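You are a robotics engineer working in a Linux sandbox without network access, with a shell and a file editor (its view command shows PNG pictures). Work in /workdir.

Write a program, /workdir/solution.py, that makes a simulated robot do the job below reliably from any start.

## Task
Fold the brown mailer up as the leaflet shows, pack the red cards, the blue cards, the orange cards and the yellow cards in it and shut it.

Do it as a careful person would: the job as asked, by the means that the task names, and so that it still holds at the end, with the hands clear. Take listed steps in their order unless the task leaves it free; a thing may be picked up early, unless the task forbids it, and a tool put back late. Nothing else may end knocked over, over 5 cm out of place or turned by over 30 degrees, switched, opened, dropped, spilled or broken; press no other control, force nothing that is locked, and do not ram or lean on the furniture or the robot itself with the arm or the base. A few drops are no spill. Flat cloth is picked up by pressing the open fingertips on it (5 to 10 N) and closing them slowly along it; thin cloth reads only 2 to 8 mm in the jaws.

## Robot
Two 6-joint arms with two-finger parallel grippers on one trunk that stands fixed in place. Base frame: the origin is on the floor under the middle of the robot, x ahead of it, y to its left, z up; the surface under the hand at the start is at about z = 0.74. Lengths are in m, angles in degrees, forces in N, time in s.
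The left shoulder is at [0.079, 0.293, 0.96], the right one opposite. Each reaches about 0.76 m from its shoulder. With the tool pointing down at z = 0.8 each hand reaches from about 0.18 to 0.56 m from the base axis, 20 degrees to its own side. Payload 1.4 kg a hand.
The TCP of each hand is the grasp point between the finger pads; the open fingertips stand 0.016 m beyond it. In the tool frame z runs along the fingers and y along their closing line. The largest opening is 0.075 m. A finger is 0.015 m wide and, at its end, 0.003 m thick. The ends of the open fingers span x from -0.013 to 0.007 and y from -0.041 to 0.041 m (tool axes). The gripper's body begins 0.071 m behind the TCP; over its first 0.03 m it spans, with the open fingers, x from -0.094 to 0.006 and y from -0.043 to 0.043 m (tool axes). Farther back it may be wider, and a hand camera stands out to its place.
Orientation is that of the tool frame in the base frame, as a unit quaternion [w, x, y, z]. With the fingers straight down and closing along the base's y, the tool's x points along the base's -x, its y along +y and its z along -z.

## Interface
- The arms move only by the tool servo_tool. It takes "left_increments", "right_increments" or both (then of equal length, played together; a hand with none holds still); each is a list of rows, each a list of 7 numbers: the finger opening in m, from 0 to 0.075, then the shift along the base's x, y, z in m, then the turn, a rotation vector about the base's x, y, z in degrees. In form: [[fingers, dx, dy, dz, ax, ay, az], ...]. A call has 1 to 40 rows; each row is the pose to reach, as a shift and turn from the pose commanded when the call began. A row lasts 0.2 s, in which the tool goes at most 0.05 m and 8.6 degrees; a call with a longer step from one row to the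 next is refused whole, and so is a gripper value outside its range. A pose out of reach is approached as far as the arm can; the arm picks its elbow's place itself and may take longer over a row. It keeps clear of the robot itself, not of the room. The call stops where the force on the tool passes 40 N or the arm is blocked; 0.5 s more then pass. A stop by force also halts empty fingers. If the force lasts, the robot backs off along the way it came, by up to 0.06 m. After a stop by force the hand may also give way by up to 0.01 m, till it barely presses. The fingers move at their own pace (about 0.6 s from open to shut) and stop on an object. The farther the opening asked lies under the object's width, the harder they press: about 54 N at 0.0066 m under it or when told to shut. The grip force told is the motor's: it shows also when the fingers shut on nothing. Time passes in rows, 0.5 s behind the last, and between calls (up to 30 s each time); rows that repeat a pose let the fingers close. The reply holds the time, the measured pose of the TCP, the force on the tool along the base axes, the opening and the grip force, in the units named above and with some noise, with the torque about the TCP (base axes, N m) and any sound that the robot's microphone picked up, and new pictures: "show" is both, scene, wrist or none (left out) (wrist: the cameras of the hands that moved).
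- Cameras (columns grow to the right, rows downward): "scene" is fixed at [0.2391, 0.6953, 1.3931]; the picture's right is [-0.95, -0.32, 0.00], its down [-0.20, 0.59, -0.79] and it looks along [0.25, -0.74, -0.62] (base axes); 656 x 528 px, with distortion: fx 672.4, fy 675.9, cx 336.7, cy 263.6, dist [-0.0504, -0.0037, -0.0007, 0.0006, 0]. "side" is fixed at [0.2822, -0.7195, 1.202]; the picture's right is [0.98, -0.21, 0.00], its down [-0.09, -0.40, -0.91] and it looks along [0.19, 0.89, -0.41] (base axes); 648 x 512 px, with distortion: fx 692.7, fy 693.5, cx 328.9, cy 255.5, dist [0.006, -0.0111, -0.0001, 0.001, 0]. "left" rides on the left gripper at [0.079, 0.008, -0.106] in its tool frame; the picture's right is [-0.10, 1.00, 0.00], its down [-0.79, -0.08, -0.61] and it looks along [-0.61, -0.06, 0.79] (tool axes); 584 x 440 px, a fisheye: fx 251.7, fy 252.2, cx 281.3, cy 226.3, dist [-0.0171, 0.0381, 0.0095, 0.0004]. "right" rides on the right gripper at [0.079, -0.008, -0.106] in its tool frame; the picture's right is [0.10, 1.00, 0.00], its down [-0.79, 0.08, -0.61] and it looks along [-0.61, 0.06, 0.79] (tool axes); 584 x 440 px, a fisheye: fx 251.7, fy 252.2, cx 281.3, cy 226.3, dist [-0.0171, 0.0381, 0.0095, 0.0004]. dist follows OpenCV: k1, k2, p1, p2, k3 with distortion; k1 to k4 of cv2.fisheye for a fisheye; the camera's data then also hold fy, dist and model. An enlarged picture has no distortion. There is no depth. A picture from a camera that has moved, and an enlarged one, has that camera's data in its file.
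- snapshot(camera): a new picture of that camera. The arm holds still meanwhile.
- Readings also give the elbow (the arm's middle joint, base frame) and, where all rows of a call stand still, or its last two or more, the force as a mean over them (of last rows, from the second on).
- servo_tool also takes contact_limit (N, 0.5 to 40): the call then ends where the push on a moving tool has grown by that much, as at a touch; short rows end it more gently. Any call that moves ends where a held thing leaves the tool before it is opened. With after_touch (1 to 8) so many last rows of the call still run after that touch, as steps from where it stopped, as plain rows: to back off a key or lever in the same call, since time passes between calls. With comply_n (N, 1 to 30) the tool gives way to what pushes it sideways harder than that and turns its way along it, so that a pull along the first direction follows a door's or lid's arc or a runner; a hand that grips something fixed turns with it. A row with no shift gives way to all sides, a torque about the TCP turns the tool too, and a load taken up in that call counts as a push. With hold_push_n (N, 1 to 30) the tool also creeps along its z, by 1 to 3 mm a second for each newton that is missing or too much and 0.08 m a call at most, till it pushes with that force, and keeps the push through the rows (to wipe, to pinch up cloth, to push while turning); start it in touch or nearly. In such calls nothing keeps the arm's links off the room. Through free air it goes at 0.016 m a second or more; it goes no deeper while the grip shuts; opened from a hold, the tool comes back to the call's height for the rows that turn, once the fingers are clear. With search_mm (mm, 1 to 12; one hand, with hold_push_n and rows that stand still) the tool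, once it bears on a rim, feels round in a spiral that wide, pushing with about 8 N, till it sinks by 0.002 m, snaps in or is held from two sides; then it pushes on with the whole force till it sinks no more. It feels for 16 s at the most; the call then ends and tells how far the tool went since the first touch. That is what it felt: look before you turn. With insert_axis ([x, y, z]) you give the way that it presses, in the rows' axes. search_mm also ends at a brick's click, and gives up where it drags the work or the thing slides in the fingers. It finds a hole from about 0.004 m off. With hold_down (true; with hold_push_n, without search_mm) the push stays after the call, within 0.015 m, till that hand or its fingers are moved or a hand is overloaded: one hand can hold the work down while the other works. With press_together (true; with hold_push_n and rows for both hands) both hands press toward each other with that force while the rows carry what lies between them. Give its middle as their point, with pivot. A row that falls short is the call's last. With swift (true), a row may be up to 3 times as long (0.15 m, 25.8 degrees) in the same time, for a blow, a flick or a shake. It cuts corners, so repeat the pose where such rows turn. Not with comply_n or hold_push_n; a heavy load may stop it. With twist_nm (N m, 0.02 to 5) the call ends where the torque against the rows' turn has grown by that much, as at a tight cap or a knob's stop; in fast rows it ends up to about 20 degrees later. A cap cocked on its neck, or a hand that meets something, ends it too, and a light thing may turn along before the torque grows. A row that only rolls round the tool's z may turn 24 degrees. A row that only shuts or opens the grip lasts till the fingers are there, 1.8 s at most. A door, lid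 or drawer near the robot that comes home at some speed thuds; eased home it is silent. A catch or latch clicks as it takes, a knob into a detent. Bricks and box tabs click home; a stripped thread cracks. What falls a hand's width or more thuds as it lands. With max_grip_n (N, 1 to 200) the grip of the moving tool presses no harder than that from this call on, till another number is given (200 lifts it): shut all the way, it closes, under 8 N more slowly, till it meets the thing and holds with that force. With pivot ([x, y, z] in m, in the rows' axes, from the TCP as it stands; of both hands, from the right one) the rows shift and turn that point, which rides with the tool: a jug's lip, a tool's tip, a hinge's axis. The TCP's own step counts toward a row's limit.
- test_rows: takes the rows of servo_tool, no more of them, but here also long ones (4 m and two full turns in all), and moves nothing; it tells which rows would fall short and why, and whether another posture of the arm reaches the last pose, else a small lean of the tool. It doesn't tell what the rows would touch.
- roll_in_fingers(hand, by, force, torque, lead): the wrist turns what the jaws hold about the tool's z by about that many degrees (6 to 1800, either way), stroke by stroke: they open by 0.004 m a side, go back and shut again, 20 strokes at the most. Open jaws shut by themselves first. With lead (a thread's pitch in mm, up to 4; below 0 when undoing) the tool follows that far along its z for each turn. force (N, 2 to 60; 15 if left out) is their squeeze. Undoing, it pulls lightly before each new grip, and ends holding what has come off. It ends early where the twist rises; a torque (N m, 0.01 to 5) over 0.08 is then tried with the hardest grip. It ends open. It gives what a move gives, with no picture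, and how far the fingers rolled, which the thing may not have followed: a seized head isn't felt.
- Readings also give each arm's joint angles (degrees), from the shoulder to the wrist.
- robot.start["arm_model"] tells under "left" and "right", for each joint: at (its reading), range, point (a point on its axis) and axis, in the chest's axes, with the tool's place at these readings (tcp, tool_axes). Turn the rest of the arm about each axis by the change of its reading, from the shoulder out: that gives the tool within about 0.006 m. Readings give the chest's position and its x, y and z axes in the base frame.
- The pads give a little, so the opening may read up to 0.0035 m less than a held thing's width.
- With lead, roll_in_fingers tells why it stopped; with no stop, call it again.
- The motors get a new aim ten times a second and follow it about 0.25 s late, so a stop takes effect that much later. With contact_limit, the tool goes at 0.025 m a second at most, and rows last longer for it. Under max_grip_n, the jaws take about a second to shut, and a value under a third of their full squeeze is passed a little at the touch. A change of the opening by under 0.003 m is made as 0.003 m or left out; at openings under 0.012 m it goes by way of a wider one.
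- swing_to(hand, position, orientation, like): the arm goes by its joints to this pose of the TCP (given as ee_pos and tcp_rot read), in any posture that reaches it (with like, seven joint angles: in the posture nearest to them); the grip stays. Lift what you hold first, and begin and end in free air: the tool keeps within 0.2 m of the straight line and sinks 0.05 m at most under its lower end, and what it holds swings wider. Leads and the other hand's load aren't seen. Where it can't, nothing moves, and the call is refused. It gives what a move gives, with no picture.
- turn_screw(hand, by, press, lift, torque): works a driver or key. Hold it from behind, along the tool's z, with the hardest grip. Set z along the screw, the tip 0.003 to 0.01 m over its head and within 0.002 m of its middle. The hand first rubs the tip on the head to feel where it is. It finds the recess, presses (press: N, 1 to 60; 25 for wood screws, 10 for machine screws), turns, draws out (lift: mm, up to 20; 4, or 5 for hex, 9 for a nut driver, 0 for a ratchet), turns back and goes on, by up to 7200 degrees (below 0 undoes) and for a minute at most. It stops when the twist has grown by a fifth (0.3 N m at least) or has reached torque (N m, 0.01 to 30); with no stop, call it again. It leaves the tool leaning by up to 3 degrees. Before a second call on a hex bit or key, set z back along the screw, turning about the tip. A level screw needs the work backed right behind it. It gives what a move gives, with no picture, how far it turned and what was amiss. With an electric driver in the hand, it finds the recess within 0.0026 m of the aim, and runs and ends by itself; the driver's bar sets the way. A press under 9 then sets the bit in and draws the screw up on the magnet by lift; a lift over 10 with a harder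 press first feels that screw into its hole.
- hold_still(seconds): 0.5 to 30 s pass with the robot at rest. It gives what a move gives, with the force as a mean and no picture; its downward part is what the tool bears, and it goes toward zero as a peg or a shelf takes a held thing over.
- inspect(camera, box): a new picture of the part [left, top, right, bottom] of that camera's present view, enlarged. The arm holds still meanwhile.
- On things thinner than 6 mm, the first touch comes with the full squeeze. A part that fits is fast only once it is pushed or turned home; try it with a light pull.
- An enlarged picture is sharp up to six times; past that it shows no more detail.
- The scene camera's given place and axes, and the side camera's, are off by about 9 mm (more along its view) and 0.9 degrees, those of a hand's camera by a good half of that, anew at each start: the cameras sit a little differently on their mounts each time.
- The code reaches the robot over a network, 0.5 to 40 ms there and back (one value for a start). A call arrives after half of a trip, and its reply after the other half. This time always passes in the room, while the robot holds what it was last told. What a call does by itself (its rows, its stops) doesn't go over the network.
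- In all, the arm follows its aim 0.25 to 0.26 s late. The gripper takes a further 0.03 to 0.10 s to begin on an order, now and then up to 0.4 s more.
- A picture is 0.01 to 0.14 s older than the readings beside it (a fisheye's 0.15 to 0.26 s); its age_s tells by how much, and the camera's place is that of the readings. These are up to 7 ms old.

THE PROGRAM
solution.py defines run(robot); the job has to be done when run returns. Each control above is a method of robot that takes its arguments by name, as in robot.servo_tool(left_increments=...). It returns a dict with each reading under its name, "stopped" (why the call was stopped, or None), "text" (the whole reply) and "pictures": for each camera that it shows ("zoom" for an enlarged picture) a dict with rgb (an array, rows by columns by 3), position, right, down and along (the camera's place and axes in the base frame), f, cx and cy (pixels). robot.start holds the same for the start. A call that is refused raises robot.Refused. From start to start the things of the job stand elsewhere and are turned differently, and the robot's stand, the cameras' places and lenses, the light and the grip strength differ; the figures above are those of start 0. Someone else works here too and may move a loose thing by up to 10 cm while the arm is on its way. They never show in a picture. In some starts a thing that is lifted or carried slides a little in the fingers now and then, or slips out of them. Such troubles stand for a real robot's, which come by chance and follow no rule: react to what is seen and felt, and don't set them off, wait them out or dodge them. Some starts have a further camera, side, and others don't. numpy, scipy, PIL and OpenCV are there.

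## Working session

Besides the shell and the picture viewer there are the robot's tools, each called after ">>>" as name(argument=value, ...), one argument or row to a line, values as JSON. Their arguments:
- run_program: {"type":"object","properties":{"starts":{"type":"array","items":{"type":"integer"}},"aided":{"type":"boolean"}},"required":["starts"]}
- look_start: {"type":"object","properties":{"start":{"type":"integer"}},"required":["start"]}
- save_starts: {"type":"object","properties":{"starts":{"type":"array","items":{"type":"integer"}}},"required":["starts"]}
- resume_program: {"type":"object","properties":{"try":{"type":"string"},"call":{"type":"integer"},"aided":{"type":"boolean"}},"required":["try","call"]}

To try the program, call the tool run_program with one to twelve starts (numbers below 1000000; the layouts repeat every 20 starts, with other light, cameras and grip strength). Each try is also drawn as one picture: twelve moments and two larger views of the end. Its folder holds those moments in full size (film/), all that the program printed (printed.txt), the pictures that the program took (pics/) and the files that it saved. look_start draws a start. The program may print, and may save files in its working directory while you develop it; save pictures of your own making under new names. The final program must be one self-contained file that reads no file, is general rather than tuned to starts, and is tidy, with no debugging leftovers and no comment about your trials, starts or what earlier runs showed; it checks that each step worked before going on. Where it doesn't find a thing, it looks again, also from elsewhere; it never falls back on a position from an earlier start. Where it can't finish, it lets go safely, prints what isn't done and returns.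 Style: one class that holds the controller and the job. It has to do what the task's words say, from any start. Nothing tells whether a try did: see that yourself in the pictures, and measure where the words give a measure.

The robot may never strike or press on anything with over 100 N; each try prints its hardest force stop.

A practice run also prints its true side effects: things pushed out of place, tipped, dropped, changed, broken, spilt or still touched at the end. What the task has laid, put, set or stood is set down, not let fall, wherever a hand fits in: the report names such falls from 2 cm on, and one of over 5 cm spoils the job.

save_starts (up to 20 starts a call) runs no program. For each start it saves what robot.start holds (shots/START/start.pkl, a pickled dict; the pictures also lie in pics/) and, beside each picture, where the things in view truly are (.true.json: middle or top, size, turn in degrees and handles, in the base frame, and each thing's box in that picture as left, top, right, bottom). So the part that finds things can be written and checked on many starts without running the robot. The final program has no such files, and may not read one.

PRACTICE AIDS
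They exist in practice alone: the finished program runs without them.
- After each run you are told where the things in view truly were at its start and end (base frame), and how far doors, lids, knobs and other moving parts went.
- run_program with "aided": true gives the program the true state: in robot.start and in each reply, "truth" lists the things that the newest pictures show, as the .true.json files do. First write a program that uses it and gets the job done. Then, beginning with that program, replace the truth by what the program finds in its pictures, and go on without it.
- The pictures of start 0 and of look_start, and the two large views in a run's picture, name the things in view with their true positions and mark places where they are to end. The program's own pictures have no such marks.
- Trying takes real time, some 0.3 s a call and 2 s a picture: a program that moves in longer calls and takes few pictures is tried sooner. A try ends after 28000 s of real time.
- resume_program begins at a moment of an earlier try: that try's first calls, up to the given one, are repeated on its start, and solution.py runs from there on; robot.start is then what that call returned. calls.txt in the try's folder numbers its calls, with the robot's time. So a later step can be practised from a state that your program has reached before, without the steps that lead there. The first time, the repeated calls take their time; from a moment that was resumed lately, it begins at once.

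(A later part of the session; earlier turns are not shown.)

```bash
cd /workdir && ls runs/101_start101 && ls runs/101_start101/pics | wc -l && cat runs/101_start101/printed.txt && wc -l runs/101_start101/calls.txt && wc -l src/* solution.py
```

```text
calls.txt
film
film.png
pics
printed.txt
solution.py
356
Stopped: the red cards are not in the mailer. Not done: packing the cards, shutting the mailer.
722 runs/101_start101/calls.txt
   175 src/00_head.py
   270 src/05_vision.py
     8 src/08_class.py
   208 src/10_arm.py
   150 src/20_look.py
   272 src/25_pack.py
   640 src/30_fold.py
   162 src/90_dev.py
     1 src/cfg.json
     4 src/x1.txt
  1675 solution.py
  3565 total
```

```bash
cd /workdir && cat src/25_pack.py 2>/dev/null || ls src
```

```text
    # ---- Packs ----

    def obstacles(self, but):
        """Maps of how high things stand within reach of a finger and of the hand's bulk, without one pack."""
        things = panel_corners(self.box, self.angles) + [pack_corners(T) for colour, T in self.packs.items() if colour != but]
        heights = np.max([self.ground] + [footprint([P]) * (P[:, 2].max() - TABLE) for P in things], 0)
        return [TABLE + cv2.dilate(heights, cv2.getStructuringElement(cv2.MORPH_ELLIPSE, (n, n))) for n in (3, 13)]

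    def passable(self, s, ways, obstacles):
        """Whether the arm can go through the way points with its hand clear of things."""
        poses = [blend(a.pose, b.pose, t) for a, b in zip([self.goal[s]] + ways, ways) for t in (1 / 3, 2 / 3, 1)]
        fingers = finger_points(ways[-1].grip)[::3]
        for T in poses[::-1]:
            F, B = apply(T, fingers), apply(T, BULK[:, :3])
            if (F[:, 2] < on_map(obstacles[0], F)).any() or (B[:, 2] - BULK[:, 3] < on_map(obstacles[1], B) + 5).any():
                return False
        q, (low, high) = self.joints(s), self.arm[s]['range'].T
        for T in poses:
            q, reached = self.solve(s, T, q)
            if not reached or (np.minimum(q - low, high - q) < JOINT_MARGIN).any():
                return False
        return True

    def side_of(self, T):
        return LEFT if T[1, 3] > self.station[1, 3] else RIGHT

    def grasp(self, s, T, tilt, grip=59.0):
        """The way point with the fingers astride a pack, leaning along it."""
        R = T[:3, :3] @ lean(s, 0, tilt)
        return Way(pose(R, apply(T, 3 * W) - R @ (TIP - 6 * W)), grip, np.zeros(3))

    def reach(self, s, T, tilt):
        grasp = self.grasp(s, T, tilt)
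        return self.route(s, self.shifted(grasp, 26 * W), 150) + [grasp]

    def grasps(self, T, tilts, obstacles):
        """The hands, the pack's poses (it is the same after half a turn) and the tilts that would do."""
        for s in (self.side_of(T), -self.side_of(T)):
            for tilt in tilts:
                for held in sorted((T, nudged(T, 180 * np.r_[0, 0, 0, W])), key=lambda T: -T[0, 0] + s * T[1, 0]):
                    if self.passable(s, self.reach(s, held, tilt), obstacles):
                        yield s, held, tilt

    def busy(self):
        """Where the blank and the hands need the table while the mailer is folded."""
        x, y = self.near[:2, 3]
        zones = (200, 468, -228, 228), (360, 420, -262, 262), (200, 515, -158, 158), (200, x + 325, -155, 0), (200, 800, -120, 120)
        sweep = [P for t in np.linspace(0, 1, 5) for P in panel_corners(blend(self.box, self.station, t), self.angles)]
        return footprint([[(a, y + b) for a in zone[:2] for b in zone[2:]] for zone in zones] + sweep) > 0

    def spots(self, s, taken, toward):
        """Poses for a pack on the free table: near a point, and turned so that the hand can lean outward."""
        free = grown(self.table, -4) & ~grown(taken | (self.ground > 0), 6) & (GRID[..., 0] > 360)
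        outline = PACK * [(x, y, 0) for x in np.linspace(-1, 1, 7) for y in np.linspace(-1, 1, 5)]
        places, found = GRID[::2, ::2][free[::2, ::2]] + PACK[2] * W, []
        for swing in range(-30, 91, 15):
            R = turn(W, -s * swing)
            fit = places[on_map(free, places[:, None] + outline @ R.T).all(1)]
            cost = np.linalg.norm(fit[:, :2] - toward, axis=1) + 0.3 * abs(swing) + np.maximum(0, fit[:, 0] - 580 + abs(swing))
            found += [(cost[i], pose(R, fit[i])) for i in np.argsort(cost)[:150:6]]
        return [P for _, P in sorted(found, key=lambda spot: spot[0])]

    def pick(self, colour, s, held, tilt):
        """Tells whether the pack was still there and is now in the fingers."""
        self.make_room(s)
        *ways, above, _ = self.reach(s, held, tilt)
        self.move({s: ways + [self.raised(above, 62)]}, speed=160, rest=1)
        if not self.find_packs([self.view(s)], [colour], 40):
            return False
        T = self.packs[colour]
        T = T if T[:3, 0] @ held[:3, 0] > 0 else nudged(T, 180 * np.r_[0, 0, 0, W])
        self.note('pick', colour, s, tilt, (T - held)[:2, 3])
        obstacles = self.obstacles(colour)
        grasps = [self.grasp(s, T, tilt, grip) for grip in (74, 66, 59)]
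        clear = [way for way in grasps if self.passable(s, [self.shifted(way, 18 * W), way], obstacles)]
        if not clear and np.linalg.norm(apply(T, 30 * U) - apply(held, 30 * U)) > 12:
            return False
        grasp = (clear + grasps[-1:])[0]
        self.move({s: [self.goal[s]._replace(grip=grasp.grip), self.shifted(grasp, 18 * W)]}, speed=80, rest=1)
        self.settle(s, 2)
        self.move({s: grasp}, speed=50, rest=1)
        self.settle(s, 2.5)
        self.note('grasp', grasp.grip, self.lag(s))
        if self.lag(s)[2] > -9:
            self.move({s: grasp._replace(grip=0)}, speed=400, rest=6, max_grip_n=12)
        if self.holds_pack(s):
            self.move({s: self.shifted(self.goal[s], 26 * W)}, speed=60)
            return True
        on_edge, above = 12 < self.opening(s) < 24, self.shifted(grasp, 30 * W)
        self.move({s: [grasp] * 4 + [above]}, speed=100, max_grip_n=200)
        if on_edge:
            self.move({s: above._replace(pose=nudged(above.pose, [0, -s * (grasp.grip / 2 + 16), 0, 0, 0, 0]))}, speed=40, rest=2)
        return False

    def holds_pack(self, s):
        self.note('opening', self.opening(s))
        return 38 < self.opening(s) < 52

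    def set_down(self, s, carry, down):
        """Carries a pack through the way points and lays it down unless it has left the fingers. If something
        is in its way, lays it back where it was; tells whether nothing was."""
        start = self.goal[s]
        self.move({s: carry}, speed=100, rest=1)
        free = self.settle(s) < 12
        if not free:
            self.move({s: carry[::-1] + [start]}, speed=100, rest=1)
            down = [self.shifted(start, -26 * W)]
        if self.holds_pack(s):
            self.move({s: down + [self.shifted(down[-1], push=-1.5 * W)]}, speed=40, rest=1)
        self.let_go(s)
        return free

    def let_go(self, s):
        free = self.shifted(self.goal[s], grip=52)
        self.move({s: free}, speed=400, rest=3, max_grip_n=200)
        self.move({s: free._replace(pose=free.pose @ pose(np.eye(3), -70 * W))}, speed=70)

    def shift_pack(self, colour, taken, toward):
        """Moves a pack off the taken part of the table, toward a point. Tells whether there was a way."""
        obstacles = self.obstacles(colour)
        taken = taken | covered([T for name, T in self.packs.items() if name != colour], 8)
        grasps = list(islice(self.grasps(self.packs[colour], TILTS, obstacles), 3))
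        for s, held, tilt in grasps:
            reach = self.reach(s, held, tilt)
            for spot in self.spots(s, taken, toward):
                down = self.grasp(s, spot, tilt)
                if self.passable(s, reach + [reach[-2], self.shifted(down, 26 * W), down], obstacles):
                    self.note('shift', colour, held[:2, 3], spot[:2, 3], np.degrees(rotvec(spot[:3, :3])[2]))
                    carry = [self.shifted(down, rise * W, 0) for rise in (26, 10)]
                    if self.pick(colour, s, held, tilt) and self.set_down(s, carry, [down._replace(grip=0)]):
                        self.packs[colour] = spot
                    return True
        return not grasps and self.drag_pack(colour, obstacles)

    def touch(self, s, T, tilt, beyond, rise=0.0):
        """The way point with the fingertip's lowest corner on a pack, that far beyond its middle."""
        R = lean(s, *tilt)
        return Way(pose(R, T[:3, 3] + (beyond, 0, PACK[2] + rise) - R @ (TIP - np.clip(R[2] * (15, 5, 0), -6, 6))), 0)

    def touches(self, s, colour, obstacles):
        """The tilts and spots that would do: first those tried least, near the middle, that do not stretch the arm."""
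        def cost(how):
            elbow = np.degrees(self.solve(s, self.touch(s, T, *how).pose, self.joints(s))[0][2])
            return 20 * self.drags.count((colour, how[0])) - 2 * how[1] - min(elbow, 50)

        T, ways = self.packs[colour], product(DRAG_TILTS, (3, -5, -12))
        return sorted((how for how in ways if self.passable(s, self.route(s, self.touch(s, T, *how, 10), 150), obstacles)), key=cost)

    def plan_drag(self, s, colour, obstacles):
        """How to touch a pack and the pose that it can be drawn to, or None."""
        def distance(P):
            return np.linalg.norm(P[:2, 3] - self.handy(s))

        T = self.packs[colour]
        here, inland, touches = covered([T], 8), grown(self.table, -12), self.touches(s, colour, obstacles)
        goals = [nudged(T, [*far * turn(W, a)[0], 0, 0, 0]) for far in range(30, 210, 25) for a in range(0, 360, 10)]
        for goal in sorted(goals, key=distance)[:120]:
            track, heading = footprint([np.r_[pack_corners(T), pack_corners(goal)]]) > here, unit((goal - T)[:3, 3])
            if (obstacles[0][track] > TABLE).any() or not inland[covered([goal])].all():
                continue
            if distance(goal) > distance(T) - 40 and not any(self.grasps(goal, TILTS, obstacles)):
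                continue
            for how in touches:
                stays_flat = (np.abs((how[1] * U + 11 * heading) @ T[:3, :3]) < PACK - 5).all()
                if stays_flat and self.passable(s, self.route(s, self.touch(s, T, *how, 10), 150) + [self.touch(s, goal, *how, 10)], obstacles):
                    self.note('plan', colour, T[:2, 3], goal[:2, 3], how)
                    return how, goal

    def drag_pack(self, colour, obstacles):
        """Looks closely at a pack that no hand can grasp, and draws it into the open. Tells whether there was a way."""
        s = self.side_of(self.packs[colour])
        plan = self.plan_drag(s, colour, obstacles)
        if not plan:
            return False
        self.make_room(s)
        above = self.touch(s, self.packs[colour], *plan[0], 10)
        self.move({s: self.route(s, self.raised(above, 55), 150)}, speed=160, rest=1)
        if self.find_packs([self.view(s)], [colour], 40):
            how, goal = self.plan_drag(s, colour, obstacles) or plan
            self.note('drag', colour)
            self.drags.append((colour, how[0]))
            self.drag(s, self.touch(s, self.packs[colour], *how), self.touch(s, goal, *how), 5, 0 if how[0] == plan[0][0] else 150)
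            self.packs[colour] = goal
        return True

    def drag(self, s, on, there, force, height):
        """Comes from a height, presses a fingertip on a pack and draws it along."""
        press = -force * W
        pull = press + 0.55 * force * unit((there.pose - on.pose)[:3, 3])
        self.move({s: self.route(s, self.shifted(on, 10 * W), height)}, speed=100, rest=1)
        self.settle(s, 3)
        self.move({s: [on, on._replace(push=press), on._replace(push=pull), there._replace(push=pull)]}, speed=50, rest=1)
        if self.lag(s)[2] < 7:
            self.catch_up(s)
        self.move({s: [there._replace(push=press), there, there, self.shifted(there, 30 * W)]}, speed=50)

    def handy(self, s):
        """Where a hand picks up best."""
        return 430, self.station[1, 3] + s * 200

    def lying_on(self, taken):
        """The packs that lie on a part of the table, the farthest first."""
        found = [colour for colour, T in self.packs.items() if (covered([T]) & grown(taken, -4)).any()]
        return sorted(found, key=lambda colour: -self.packs[colour][0, 3])

    def evict(self, taken, but=()):
        """Moves one of the packs off a part of the table. Tells whether there was a way."""
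        return any(self.shift_pack(colour, taken, self.packs[colour][:2, 3]) for colour in self.lying_on(taken) if colour not in but)

    def clear_table(self):
        """Moves the packs that lie in the way of the folding; where there is no room, first their neighbours."""
        for _ in range(10):
            busy = self.busy()
            crowding = self.lying_on(busy)
            movable = (self.packs[colour] for colour in crowding if any(self.grasps(self.packs[colour], TILTS, self.obstacles(colour))))
            wanted = (spot for T in movable for spot in self.spots(self.side_of(T), busy, T[:2, 3])[:40])
            if not (self.evict(busy) or any(self.evict(busy | covered([spot], 10), crowding) for spot in wanted)):
                self.note('left crowding', list(crowding)) if crowding else 0
                return
            self.look()

    def look_inside(self):
        """Finds the packs in the box from above it."""
        s = LEFT if self.box[1, 3] > 0 else RIGHT
        self.make_room(s)
        self.move({s: self.route(s, self.way((-95, 0, 215), lean(s, 0, 16, 25), 75, self.mount[s][:3, 3]), 115)}, rest=1)
        view, floor = self.view(s), footprint(panel_corners(self.box, {})[:1]) > 0
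        self.log('inside', ([(view.picture, view.eye, view.play)], self.box, dict(self.angles), ()))
        for colour in COLOURS:
            T = None if MOCK else find_pack([view], colour, floor)
            if T is not None and on_map(floor, T[:3, 3]):
                self.packed[colour] = inv(self.box) @ T
                self.packs.pop(colour, None)
        self.park(*HAND)
        self.note('inside', *[(c, T[:2, 3].round().tolist(), round(np.degrees(np.arctan(-T[0, 0] / T[1, 0])))) for c, T in self.packed.items()])

    def pack(self, colour):
        """Lays a pack in its quarter of the box. Tells whether a hand could get at it."""
        u, side, roll = QUARTERS[colour]
        for s, held, tilt in self.grasps(self.packs[colour], PACKING_TILTS, self.obstacles(colour)):
            def at(u, v, rise, roll=roll):
                T = pose(turn(V, roll) @ turn(W, -s * 90), [u, v, HALF + PACK[2] * cos(roll) + PACK[1] * sin(abs(roll)) + rise])
                return self.grasp(s, self.box @ T, tilt, 0)

            carry = [at(0, s * 200, 26, 0), at(0, s * 165, 74, 0), at(u / 2, side * 41, 70), at(u, side * 41, 24)]
            if self.pick(colour, s, held, tilt) and self.set_down(s, carry, [at(u, side * 41, 4), at(u, side * 33, 0)]):
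                self.look()
                self.look_inside()
                if MOCK: self.packed[colour] = pose(np.eye(3), [u + 11, side * 50, 10.5]); self.packs.pop(colour)
            else:
                self.look()
            return True
        return False

    def misplaced(self):
        """The packs in the box that lie in the way of the next, the wings or the flap."""
        return [colour for colour, T in self.packed.items()
                if abs(T[0, 3] - QUARTERS[colour][0] - 4) > 11 or abs(QUARTERS[colour][1] * T[1, 3] - 34) > 10]

    def tidy(self, colour):
        """Draws a pack in the box to its place."""
        self.note('tidy', colour)
        u, s, roll = QUARTERS[colour]
        R = turn(V, roll) @ lean(s, 0, 26, 90)
        on, there = (self.way([*spot, HALF + 2 * PACK[2]], R, 0, CORNER) for spot in (self.packed[colour][:2, 3], (u, s * 35)))
        self.hold_wall(-s, 16)
        self.drag(s, on, there, 4, 115)
        self.lift_off(-s, slant=0)
        self.look()
        self.look_inside()
        if MOCK: self.packed[colour] = pose(np.eye(3), [u, s * 35, 10.5])
```

View /workdir/runs/101_start101/film.png

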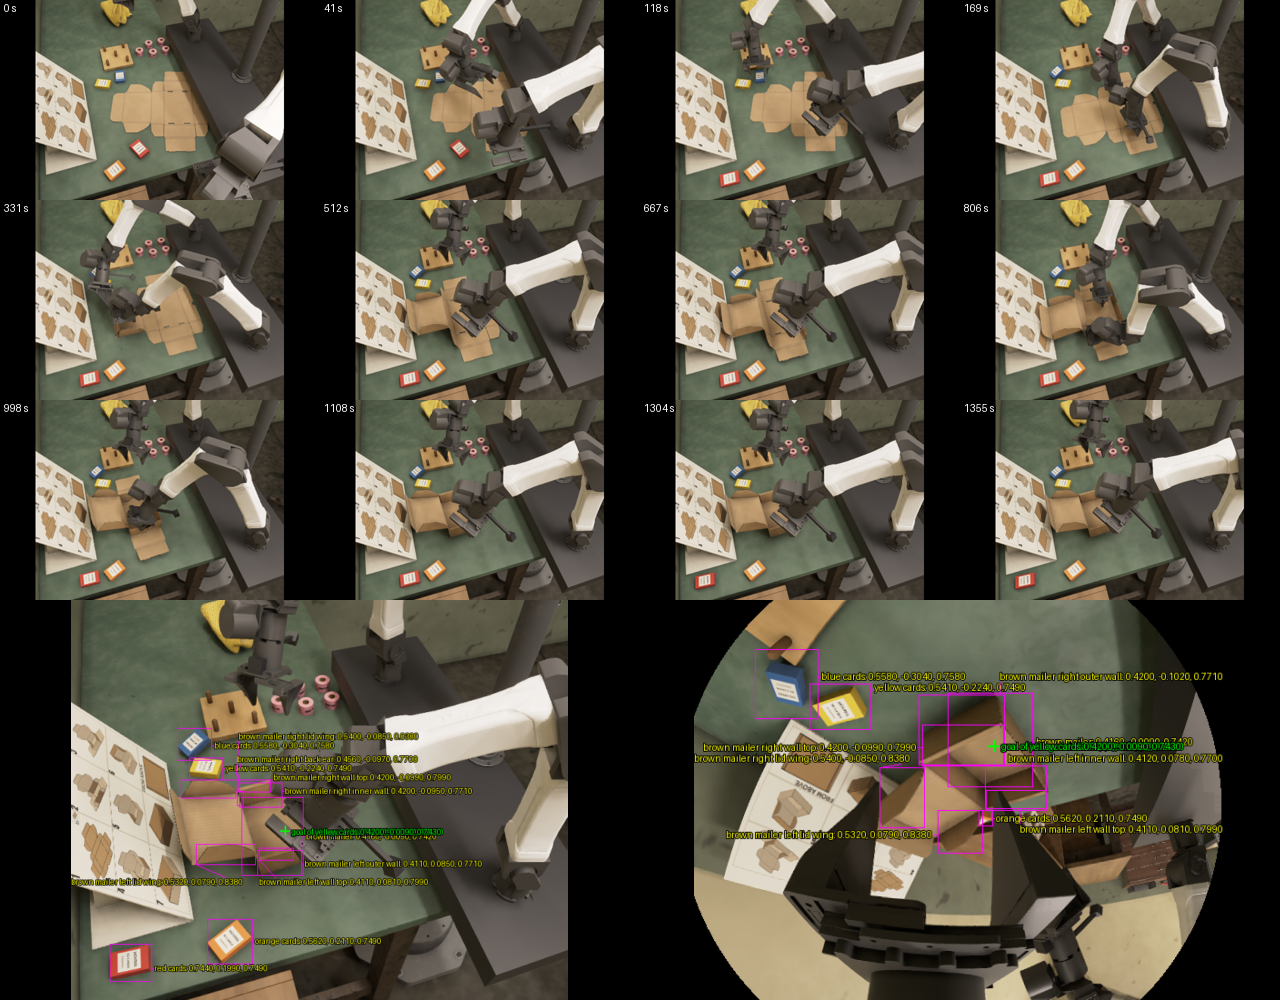

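```bash
cd /workdir && cat src/00_head.py src/05_vision.py
```

```text
"""Folds a roll-end mailer, packs four packs of cards in it and shuts it.

Lengths are in mm and angles in degrees, except joint angles (radians). The mailer's frame has its
origin in the middle of the base panel, u toward the lid, v to the left and w up.
"""
import re
from collections import namedtuple
from contextlib import suppress
from functools import partial
from itertools import islice, product

import cv2
import numpy as np
from scipy.optimize import least_squares, minimize
from scipy.spatial.transform import Rotation

LEFT, RIGHT = 1, -1
HAND = {LEFT: 'left', RIGHT: 'right'}
JOINTS = [0, 1, 3, 4, 5, 6]
U, V, W = np.eye(3)

SERVO_GIVE = np.radians([0.72, 0.72, 0.72, 5.3, 5.3, 5.3])  # per N m
DRIVE_GIVE = np.radians([0.0, 0.04, 0.14, 0.5, 0.5, 0.5])  # per N m, unseen by the encoders
JOINT_LAG = np.radians([0.12, 0.3, 0.25, 0.2, 0.23, 0.14])  # from friction
BACKLASH = np.radians([0.12, 0, 0, 0, 0, 0])
LINK_WEIGHT = 9.81 * np.array([0.2, 1.47, 0.98, 0.47, 0.40, 0.75])
TIP = np.array([-3.0, 0.0, 16.0])
CORNER = np.array([3.0, 0.0, 16.0])  # of the fingertip, on the camera's side
# Balls that hold the gripper's body and its camera: x, y, z in the tool's frame, and the radius.
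BULK = np.array([(90, 0, -118, 18), (45, 0, -125, 8), (-44, 0, -105, 28), (-44, 0, -135, 28), (-88, 0, -66, 10),
                 (-3, 38, -85, 10), (-3, -38, -85, 10), (-78, 35, -88, 10), (-78, -35, -88, 10)], float)
JOINT_MARGIN = np.radians([6, 6, 20, 6, 6, 6])
HALF = 1.5  # half the card's thickness
COLOURS = 'red', 'blue', 'orange', 'yellow'
PACK = np.array([34, 22.5, 9])  # half of a pack's size
TILTS = 22, 30, 10, 37, 0, -12  # of the hand along a pack that it takes
# How a hand may lean to draw a pack along: a fingertip that leans by more than 43 degrees slips.
DRAG_TILTS = ((0, 38, 0), (0, 38, 20), (0, 25, 0), (25, 25, 0), (0, 25, 70), (-33, 20, 90), (33, 20, 0), (0, 38, 45),
              (0, 41, 10), (-38, 0, 90), (-38, 0, 110), (38, 0, -45), (-41, 0, 105))
# Each pack's place in the box, u and side, and how the hand rolls there to lean away from the nearer wall.
QUARTERS = dict(zip(COLOURS, [(30, LEFT, -16), (30, RIGHT, -16), (-26, LEFT, 11), (-26, RIGHT, 11)]))
PACKING_TILTS = 22, 28, 16  # of the hand, that keep it clear of the box's side walls
REACHES = 16, 12, 8, 6, 4, 3, 2, 2  # pixels searched for an edge, round by round
OUTLINE = 0.55  # the evidence of an edge that shows only as card against table
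TABLE = 740.0
CELL = 4.0
GRID = np.stack(np.meshgrid(np.arange(80, 880, CELL), np.arange(-520, 520, CELL), TABLE, indexing='ij'), -1)[:, :, 0]
WORKTOP = GRID[50:140, 50:190]
GREEN = -0.04, 0.11, 100  # how red, how yellow and how bright the table top is

# Where a hand looks at the flat blank from: x, y, height, and how it leans out, ahead and swings.
LOOKOUTS = [(360, 230, 130, 40, 10, 0), (400, 160, 110, 0, -25, -55), (290, 0, 130, -15, -15, -55),
            (290, -30, 160, 0, 42, 0), (290, 150, 160, -25, 42, 0), (360, 160, 110, 55, 42, 30),
            (330, 80, 110, 0, -25, 115), (480, 80, 160, -15, 5, 115), (380, 120, 140, 0, 20, 80),
            (440, 230, 110, -25, 42, 60), (440, 270, 170, 0, 15, 0), (300, 290, 170, 0, 5, 0)]

View = namedtuple('View', 'picture maps eye play')
Way = namedtuple('Way', 'pose grip push at', defaults=[np.zeros(3), TIP])
Fit = namedtuple('Fit', 'score box angles')
Panel = namedtuple('Panel', 'parent axis point outline')


def sin(a):
    return np.sin(np.radians(a))


def cos(a):
    return np.cos(np.radians(a))


def unit(v):
    return np.asarray(v, float) / np.linalg.norm(v)


def rot(v):
    return cv2.Rodrigues(np.asarray(v, float))[0]


def turn(axis, angle):
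    return rot(np.asarray(axis) * np.radians(angle))


def rotvec(R):
    return Rotation.from_matrix(R).as_rotvec()


def pose(R, p):
    T = np.eye(4)
    T[:3, :3], T[:3, 3] = R, p
    return T


def inv(T):
    return pose(T[:3, :3].T, -T[:3, :3].T @ T[:3, 3])


def hinge(axis, point, radians):
    R = rot(np.asarray(axis) * radians)
    return pose(R, point - R @ point)


def apply(T, P):
    return np.asarray(P, float) @ T[:3, :3].T + T[:3, 3]


def blend(A, B, t):
    R = rot(t * rotvec(B[:3, :3] @ A[:3, :3].T)) @ A[:3, :3]
    return pose(R, A[:3, 3] + t * (B[:3, 3] - A[:3, 3]))


def lean(side, out=0.0, ahead=0.0, swing=0.0):
    """Fingers down and camera toward the robot; the wrist then leans `out` to its side, the fingers
    point `ahead`, and the camera swings outward about the upright."""
    return turn(W, -side * swing) @ turn(U, -side * out) @ turn(V, 180 - ahead)


def inside(outline, P):
    x, y = P[:, 0, None], P[:, 1, None]
    a, b = outline, np.roll(outline, -1, 0)
    cross = (b[:, 0] - a[:, 0]) * (y - a[:, 1]) / (b[:, 1] - a[:, 1] + 1e-12) + a[:, 0]
    return (((a[:, 1] > y) != (b[:, 1] > y)) & (x < cross)).sum(1) % 2 == 1


def finger_points(grip, which=(1, -1)):
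    """Points on the fingers' faces, in the tool's frame."""
    h = np.r_[np.arange(0, 40, 1.0), np.arange(40, 79, 3.0)][:, None]
    back = np.interp(h, [0, 48, 60, 66], [-9, -50, -72, -92])
    x = back + (3.5 - back) * np.linspace(0, 1, 7)
    thick = np.interp(h, [0, 26, 65], [2.5, 7, 23])
    faces = [np.broadcast_arrays(x, k * (grip / 2 + t), TIP[2] - h) for k in which for t in (0, thick)]
    return np.concatenate([np.stack(f, -1).reshape(-1, 3) for f in faces])


def blank_panels():
    panels = {}

    def add(name, parent, axis, point, outline):
        panels[name] = Panel(parent, axis, np.array(point, float), np.array(outline, float))

    def mirror(points):
        return [(u, -v) for u, v in points][::-1]

    notch = [(-121.7 + 11 * cos(a), 11 * sin(a)) for a in np.linspace(90, -90, 7)]
    corner = [(278 + 20 * cos(a), 57 + 20 * sin(a)) for a in np.linspace(0, 90, 5)] + [(246.6, 77)]
    ear = [(67.3, 90), (120, 90), (117, 126), (104, 148.7), (71, 148.7), (67.3, 145)]
    half = [(61.2, 158.1), (58.5, 213.2), (46, 213.2), (43.5, 216.6), (24, 216.6), (21.5, 213.2)]
    wing = [(124, 82), (240, 82), (224, 130), (177, 130), (160, 122.3), (143, 111), (131, 98)]
    add('base', None, V, (0, 0, 0), [(-64, -93.3), (64, -93.3), (64, 93.3), (-64, 93.3)])
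    add('front', 'base', V, (-64, 0, 0), [(-64, -90), (-64, 90), (-121.7, 90)] + notch + [(-121.7, -90)])
    add('back', 'base', -V, (64, 0, 0), [(64, -90), (122.3, -90), (122.3, 90), (64, 90)])
    add('lid', 'back', -V, (122.3, 0, 0), [(122.3, -82), (246.6, -82), (246.6, 82), (122.3, 82)])
    add('flap', 'lid', -V, (246.6, 0, 0), mirror(corner) + corner)
    for s in HAND:
        for name, parent, v, outline in (
                ('back ear', 'back', 90, ear),
                ('front ear', 'front', 90, [(-u, v) for u, v in ear][::-1]),
                ('outer', 'base', 93.3, [(-65.5, 93.3), (65.5, 93.3), (65.5, 151.3), (-65.5, 151.3)]),
                ('top', ('outer', s), 151.3, [(-61.5, 151.3), (61.5, 151.3), (61.2, 158.1), (-61.2, 158.1)]),
                ('inner', ('top', s), 158.1, half + [(-u, v) for u, v in half][::-1]),
                ('wing', 'lid', 82, wing)):
            add((name, s), parent, s * U, (0, s * v, 0), outline if s > 0 else mirror(outline))
    return panels


PANELS = blank_panels()


def panel_poses(angles):
    """Where each panel's flat coordinates lie in the mailer's frame, for these crease angles."""
    poses = {None: np.eye(4)}
    for name, p in PANELS.items():
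        poses[name] = poses[p.parent] @ hinge(p.axis, p.point, np.radians(angles.get(name, 0)))
    return poses


def rim(outline, step=5):
    """Points along an outline, and the outward direction at each."""
    points, normals = [], []
    for a, b in zip(outline, np.roll(outline, -1, 0)):
        count = max(1, round(np.linalg.norm(b - a) / step))
        normal = unit([b[1] - a[1], a[0] - b[0]])
        points += [a + (b - a) * (i + 0.5) / count for i in range(count)]
        normals += [-normal if inside(outline, ((a + b) / 2 + normal)[None])[0] else normal] * count
    return np.c_[points, np.zeros(len(points))], np.c_[normals, np.zeros(len(points))]


RIM, RIM_OUT = map(np.concatenate, zip(*(rim(p.outline) for p in PANELS.values())))
RIM_PANEL = np.concatenate([[i] * len(rim(p.outline)[0]) for i, p in enumerate(PANELS.values())])


def frames(box, angles):
    poses = panel_poses(angles)
    return box @ np.array([poses[name] for name in PANELS])


def carried(poses, P):
    return np.einsum('nij,nj->ni', poses[:, :3, :3], P) + poses[:, :3, 3]


def first_hit(poses, eye, P, own):
    """How far behind each point the ray from the eye meets a panel other than the point's own."""
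    behind = np.full(len(P), np.inf)
    for i, (T, panel) in enumerate(zip(poses, PANELS.values())):
        e, Q = apply(inv(T), eye), apply(inv(T), P)
        t = e[2] / (e[2] - Q[:, 2] + 1e-9)
        hit = e + t[:, None] * (Q - e)
        near = np.flatnonzero((own != i) & (t > 0) & (hit[:, :2] > panel.outline.min(0)).all(1) & (hit[:, :2] < panel.outline.max(0)).all(1))
        near = near[inside(panel.outline, hit[near])]
        behind[near] = np.minimum(behind[near], (t[near] - 1) * np.linalg.norm(Q[near] - e, axis=1))
    return behind


def visible_rim(poses, eye, panels):
    """Of these panels' faces toward the eye, the rim points that show: their numbers and flat coordinates."""
    index = np.flatnonzero(np.isin(RIM_PANEL, panels))
    own = RIM_PANEL[index]
    T = poses[own]
    facing = ((eye - carried(T, RIM[index])) * T[:, :3, 2]).sum(1) / np.linalg.norm(eye - carried(T, RIM[index]), axis=1)
    flat = RIM[index] + HALF * np.sign(facing)[:, None] * W
    shows = (np.abs(facing) > 0.15) & (first_hit(poses, eye, carried(T, flat - 3.5 * RIM_OUT[index]), own) > 0)
    for beyond in (1, 3):
        shows &= first_hit(poses, eye, carried(T, RIM[index] + beyond * RIM_OUT[index]), own) > 2.5
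    return index[shows], flat[shows]


def project(picture, P):
    """The pixels of points in the camera's frame."""
    fisheye = picture.get('model') == 'fisheye'
    radius = np.hypot(P[..., 0], P[..., 1]) + 1e-9
    angle = np.minimum(np.arctan2(radius, P[..., 2]), 1.4 if fisheye else 0.85)
    t = angle if fisheye else np.tan(angle)
    t = t * np.polyval([*list(picture.get('dist', []))[:4 if fisheye else 2][::-1], 1], t * t)
    focal = picture['f'], picture.get('fy', picture['f'])
    return P[..., :2] * (t / radius)[..., None] * focal + (picture['cx'], picture['cy'])


def sample(image, pixels):
    return cv2.remap(image, np.float32(pixels), None, cv2.INTER_LINEAR).astype(np.float32)


def camera_pose(picture):
    axes = Rotation.from_matrix(np.c_[picture['right'], picture['down'], picture['along']])
    return pose(axes.as_matrix(), 1000 * np.array(picture['position']))


def materials(picture):
    """A picture's masks of card, table and paper and of the packs' colours, and its shade and hue.
    The green table top tells the camera's colour cast."""
    r, g, b = cv2.GaussianBlur(picture['rgb'].astype(np.float32), (0, 0), 0.7).transpose(2, 0, 1)
    red, yellow = (r - g) / (r + g + 8), (g - b) / (g + b + 8)
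    top = sample(np.dstack([red, yellow, g]), project(picture, apply(inv(camera_pose(picture)), WORKTOP)))
    green = top[(top[..., 0] < 0.005) & (np.abs(top[..., 1] - 0.1) < 0.055) & (top[..., 2] > 50)] - GREEN
    cast = np.median(np.r_[green, np.zeros((100, 3))], 0).astype(np.float32)
    red, yellow = red - cast[0], yellow - cast[1]
    orange = (red > np.where(r > 140, 0.16, 0.24)) & (yellow > 0.85 * red) & (yellow > 0.26)
    masks = dict(card=(red > 0.02) & (red < 0.24) & (yellow > 0.09) & (yellow < 0.22 + 0.9 * red) & (r > 25) & ~orange,
                 table=(red < 0.005) & (yellow > 0.02) & (yellow - red > 0.1) & (g > 25),
                 paper=(np.abs(red - 0.02) < 0.05) & (np.abs(yellow - 0.03) < 0.06) & (g > np.clip(135 + 1.3 * cast[2], 130, 200)),
                 red=(red > 0.2) & (yellow < 0.65 * red), orange=orange,
                 yellow=(red > 0) & (red < 0.16) & (yellow > 0.22 + 0.9 * red),
                 blue=(red < -0.05) & (yellow < -0.04))
    return {'shade': np.dstack([np.log(r + 12), 1.5 * red]), **{name: np.uint8(mask) for name, mask in masks.items()}}


def pixels(view, P):
    return project(view.picture, apply(inv(view.eye), P))


def from_above(view, material, height):
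    """A material's mask on the map's grid, at a height over the table."""
    return sample(view.maps[material], pixels(view, GRID + height * W))


def edge_evidence(view, poses, reach, panels=range(len(PANELS)), outline=0.0):
    """Searches the picture across each visible rim point for the end of a plain card face. Gives the
    points' numbers and flat coordinates, their pixels and normals, and the evidence in half pixels."""
    index, flat = visible_rim(poses, view.eye[:3, 3], panels)
    T, out = poses[RIM_PANEL[index]], RIM_OUT[index]
    at, along, beyond = (pixels(view, carried(T, flat + d)) for d in (0, np.cross(out, W), out))
    normal = (along - at)[:, ::-1] * (1, -1)
    normal *= (np.sign((normal * (beyond - at)).sum(1)) / (np.linalg.norm(normal, axis=1) + 1e-9))[:, None]
    lines = at[:, None] + np.arange(-reach - 7, reach + 1.1, 0.5)[:, None] * normal[:, None]
    if not len(at):
        return index, flat, at, normal, np.zeros((0, 4 * reach + 1))
    shade, card, table = (sample(view.maps[name], lines) for name in ('shade', 'card', 'table'))
    step = np.linalg.norm(shade[:, 4:] - shade[:, :-4], axis=2)
    rough = np.max([step[:, i:i - 12] for i in range(7)], 0)
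    evidence = np.tanh(np.maximum(0, step[:, 12:] - 1.2 * rough - 0.02) / 0.2)
    evidence = np.maximum(evidence, outline * card[:, 10:-6] * table[:, 16:])
    return index, flat, at, normal, (evidence - 0.3) * card[:, 8:-8] - 0.5 * table[:, 8:-8]


def support(views, box, angles, reach=1, **options):
    """For each rim point that the views should show, how well they do."""
    poses = frames(box, angles)
    return np.concatenate([edge_evidence(view, poses, reach, **options)[4].max(1) for view in views])


def agreement(views, box, angles):
    """The share of the mailer's edges that the views show, less much for each that has bare table in its place."""
    evidence = support(views, box, angles, outline=OUTLINE)
    return ((evidence > 0.2).sum() - 6 * (evidence < -0.4).sum()) / max(1, len(evidence))


def nudged(T, x):
    return T @ pose(rot(np.radians(x[3:])), x[:3])


def refine(views, box, angles, play, loose, reaches):
    """Fits the mailer's place, the crease angles in `loose` and the cameras' poses to the pictures' edges.
    `play` and `loose` tell how far each may be off; gives all three anew."""
    spread = np.r_[play, list(loose.values()), np.ravel([np.repeat(view.play, 3) for view in views])]
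    first = 3 + len(loose)

    def state(x):
        x = x * spread
        return (nudged(box, np.r_[x[:2], 0, 0, 0, x[2]]), {**angles, **{n: angles.get(n, 0) + d for n, d in zip(loose, x[3:])}},
                [view._replace(eye=nudged(view.eye, d)) for view, d in zip(views, x[first:].reshape(-1, 6))])

    def offsets(x, matches):
        *mailer, seen = state(x)
        poses = frames(*mailer)
        return np.concatenate([((pixels(view, carried(poses[own], flat)) - target) * normal).sum(1)
                               for view, (own, flat, target, normal) in zip(seen, matches)])

    x = np.zeros(len(spread))
    for reach in reaches:
        *mailer, seen = state(x)
        matches = []
        for view in seen:
            index, flat, at, normal, evidence = edge_evidence(view, frames(*mailer), reach)
            shifts = np.linspace(-reach, reach, evidence.shape[1])
            peak = shifts[(evidence - 0.3 * np.abs(shifts) / reach).argmax(1)]
            weights = np.maximum(0, evidence) ** 2 * (np.abs(shifts - peak[:, None]) <= 1.5)
            good = weights.max(1) > 0.01
            target = at[good] + normal[good] * (weights[good] @ shifts / weights[good].sum(1))[:, None]
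            matches.append((RIM_PANEL[index[good]], flat[good], target, normal[good]))
        error = offsets(x, matches)
        J = np.array([offsets(x + d, matches) - error for d in 1e-4 * np.eye(len(x))]).T / 1e-4
        step, scale = np.zeros(len(x)), max(0.7, reach / 4)
        for _ in range(6):
            weights = 0.4 / scale ** 2 / (1 + ((error + J @ step) / scale) ** 2) ** 1.5
            step = -np.linalg.solve(J.T @ (J * weights[:, None]) + np.eye(len(x)), J.T @ (weights * error) + x)
        x += step
    return state(x)


def footprint(outlines):
    """A mask on the map's grid of what the hulls of these sets of points cover."""
    mask = np.zeros(GRID.shape[:2], np.uint8)
    for outline in outlines:
        cells = (np.asarray(outline)[:, 1::-1] - GRID[0, 0, 1::-1]) / CELL
        cv2.fillConvexPoly(mask, cv2.convexHull(np.int32(np.round(16 * cells))), 1, shift=4)
    return mask


def panel_corners(box, angles):
    return [apply(T, np.c_[p.outline, np.zeros(len(p.outline))]) for T, p in zip(frames(box, angles), PANELS.values())]


def grown(mask, by):
    """The mask grown by so many mm, or shrunk where that is below zero."""
    if by < 0:
        return ~grown(mask == 0, -by)
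    return cv2.distanceTransform(np.uint8(mask == 0), cv2.DIST_L2, 5) <= by / CELL


def find_shape(views, box, angles, turns, within):
    """The mailer's rough place near the given one, from its shape against the table."""
    n = int(within / CELL)
    seen = [np.pad(from_above(view, 'card', 2) - from_above(view, 'table', 2), n) for view in views]
    best = -np.inf, None
    for angle in turns:
        turned, scores = nudged(box, [0, 0, 0, 0, 0, angle]), 0
        for view, image in zip(views, seen):
            eye = view.eye[:3, 3]
            shape = footprint([eye + (P - eye) * (eye[2] - TABLE - 2) / np.maximum(eye[2] - P[:, 2:], 30) for P in panel_corners(turned, angles)])
            template = 0.4 * shape + 0.6 * (shape > grown(shape, -28)) - (grown(shape, 28) > shape)
            scores = scores + cv2.matchTemplate(image, np.float32(template), cv2.TM_CCORR)
        if scores.max() > best[0]:
            shift = CELL * (np.array(np.unravel_index(scores.argmax(), scores.shape)) - n)
            best = scores.max(), pose(np.eye(3), [*shift, 0]) @ turned
    return best[1]


def family(name):
    """The numbers of a panel and of all that hang on it."""
    return [list(PANELS).index(name)] + [i for child, p in PANELS.items() if p.parent == name for i in family(child)]


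def scan_crease(views, box, angles, name):
    """The angle of a crease at which the pictures show its panels' edges best. The front wall and its
    flat ears are seen on edge, so there it counts for more if an edge is missing."""
    expected, doubt = angles.get(name, 0), 1.5 if name[0] == 'front ear' else 1
    tried = np.arange(min(expected - 45, -10), min(expected + 46, 96 if name == 'front' else 121), 2.5)
    evidence = (support(views, box, {**angles, name: a}, 2, panels=family(name)) for a in tried)
    return tried[np.argmax([np.minimum(e, doubt * e).sum() for e in evidence] - 0.03 * np.abs(tried - expected))]


def pack_corners(T):
    return apply(T, PACK * [(x, y, z) for z in (1, -1) for x, y in ((1, 1), (1, -1), (-1, -1), (-1, 1))])


def covered(packs, margin=0):
    return grown(footprint(map(pack_corners, packs)), margin)


def pack_pixels(views, colour, T):
    """Of the pixels that a pack at that pose covers: how many have its colour, its label's, and a wrong one."""
    counts = np.zeros(3)
    for view in views:
        hull = cv2.convexHull(np.float32(pixels(view, pack_corners(T))))[:, 0]
        low = np.maximum(np.int32(hull.min(0)) - 2, 0)
        window = np.s_[low[1]:max(0, int(hull[:, 1].max()) + 3), low[0]:max(0, int(hull[:, 0].max()) + 3)]
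        part = {name: image[window] for name, image in view.maps.items()}
        wrong = 0.3 * part['card'] + sum(part[name] for name in ('table', *COLOURS) if name != colour)
        if wrong.size:
            mask = cv2.fillConvexPoly(np.zeros(wrong.shape, np.uint8), np.int32(16 * (hull - low)), 255, cv2.LINE_AA, 4) / 255
            counts += [(mask * image).sum() for image in (part[colour], part['paper'], wrong)]
    return counts


def find_pack(views, colour, where):
    """The pose of the pack of that colour that lies flat within a mask of the map, or None."""
    tint, label = (sum(from_above(view, name, 18) for view in views) for name in (colour, 'paper'))
    tint, label = cv2.GaussianBlur(tint, (0, 0), 4), cv2.GaussianBlur(label, (0, 0), 2.5)
    likely = where * (tint + np.minimum(tint, label))
    spot = GRID[np.unravel_index(likely.argmax(), likely.shape)] + PACK[2] * W

    def at(x):
        return pose(turn(W, 2 * x[2]), spot + [x[0], x[1], 0])

    fits = [minimize(lambda x: pack_pixels(views, colour, at(x)) @ (-1, -0.7, 1), start, method='Nelder-Mead',
                     options=dict(initial_simplex=start + np.r_[np.zeros((1, 3)), 7 * np.eye(3)], xatol=0.2, fatol=2))
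            for start in np.outer([0, 30, 60], W)]
    T = at(min(fits, key=lambda fit: fit.fun).x)
    tint, label, wrong = pack_pixels(views, colour, T)
    return T if tint > max(100, 1.2 * wrong, 0.4 * label) else None


def on_map(image, P):
    cells = np.clip(np.round((P[..., :2] - GRID[0, 0, :2]) / CELL).astype(int), 0, np.array(image.shape) - 1)
    return image[cells[..., 0], cells[..., 1]]
```

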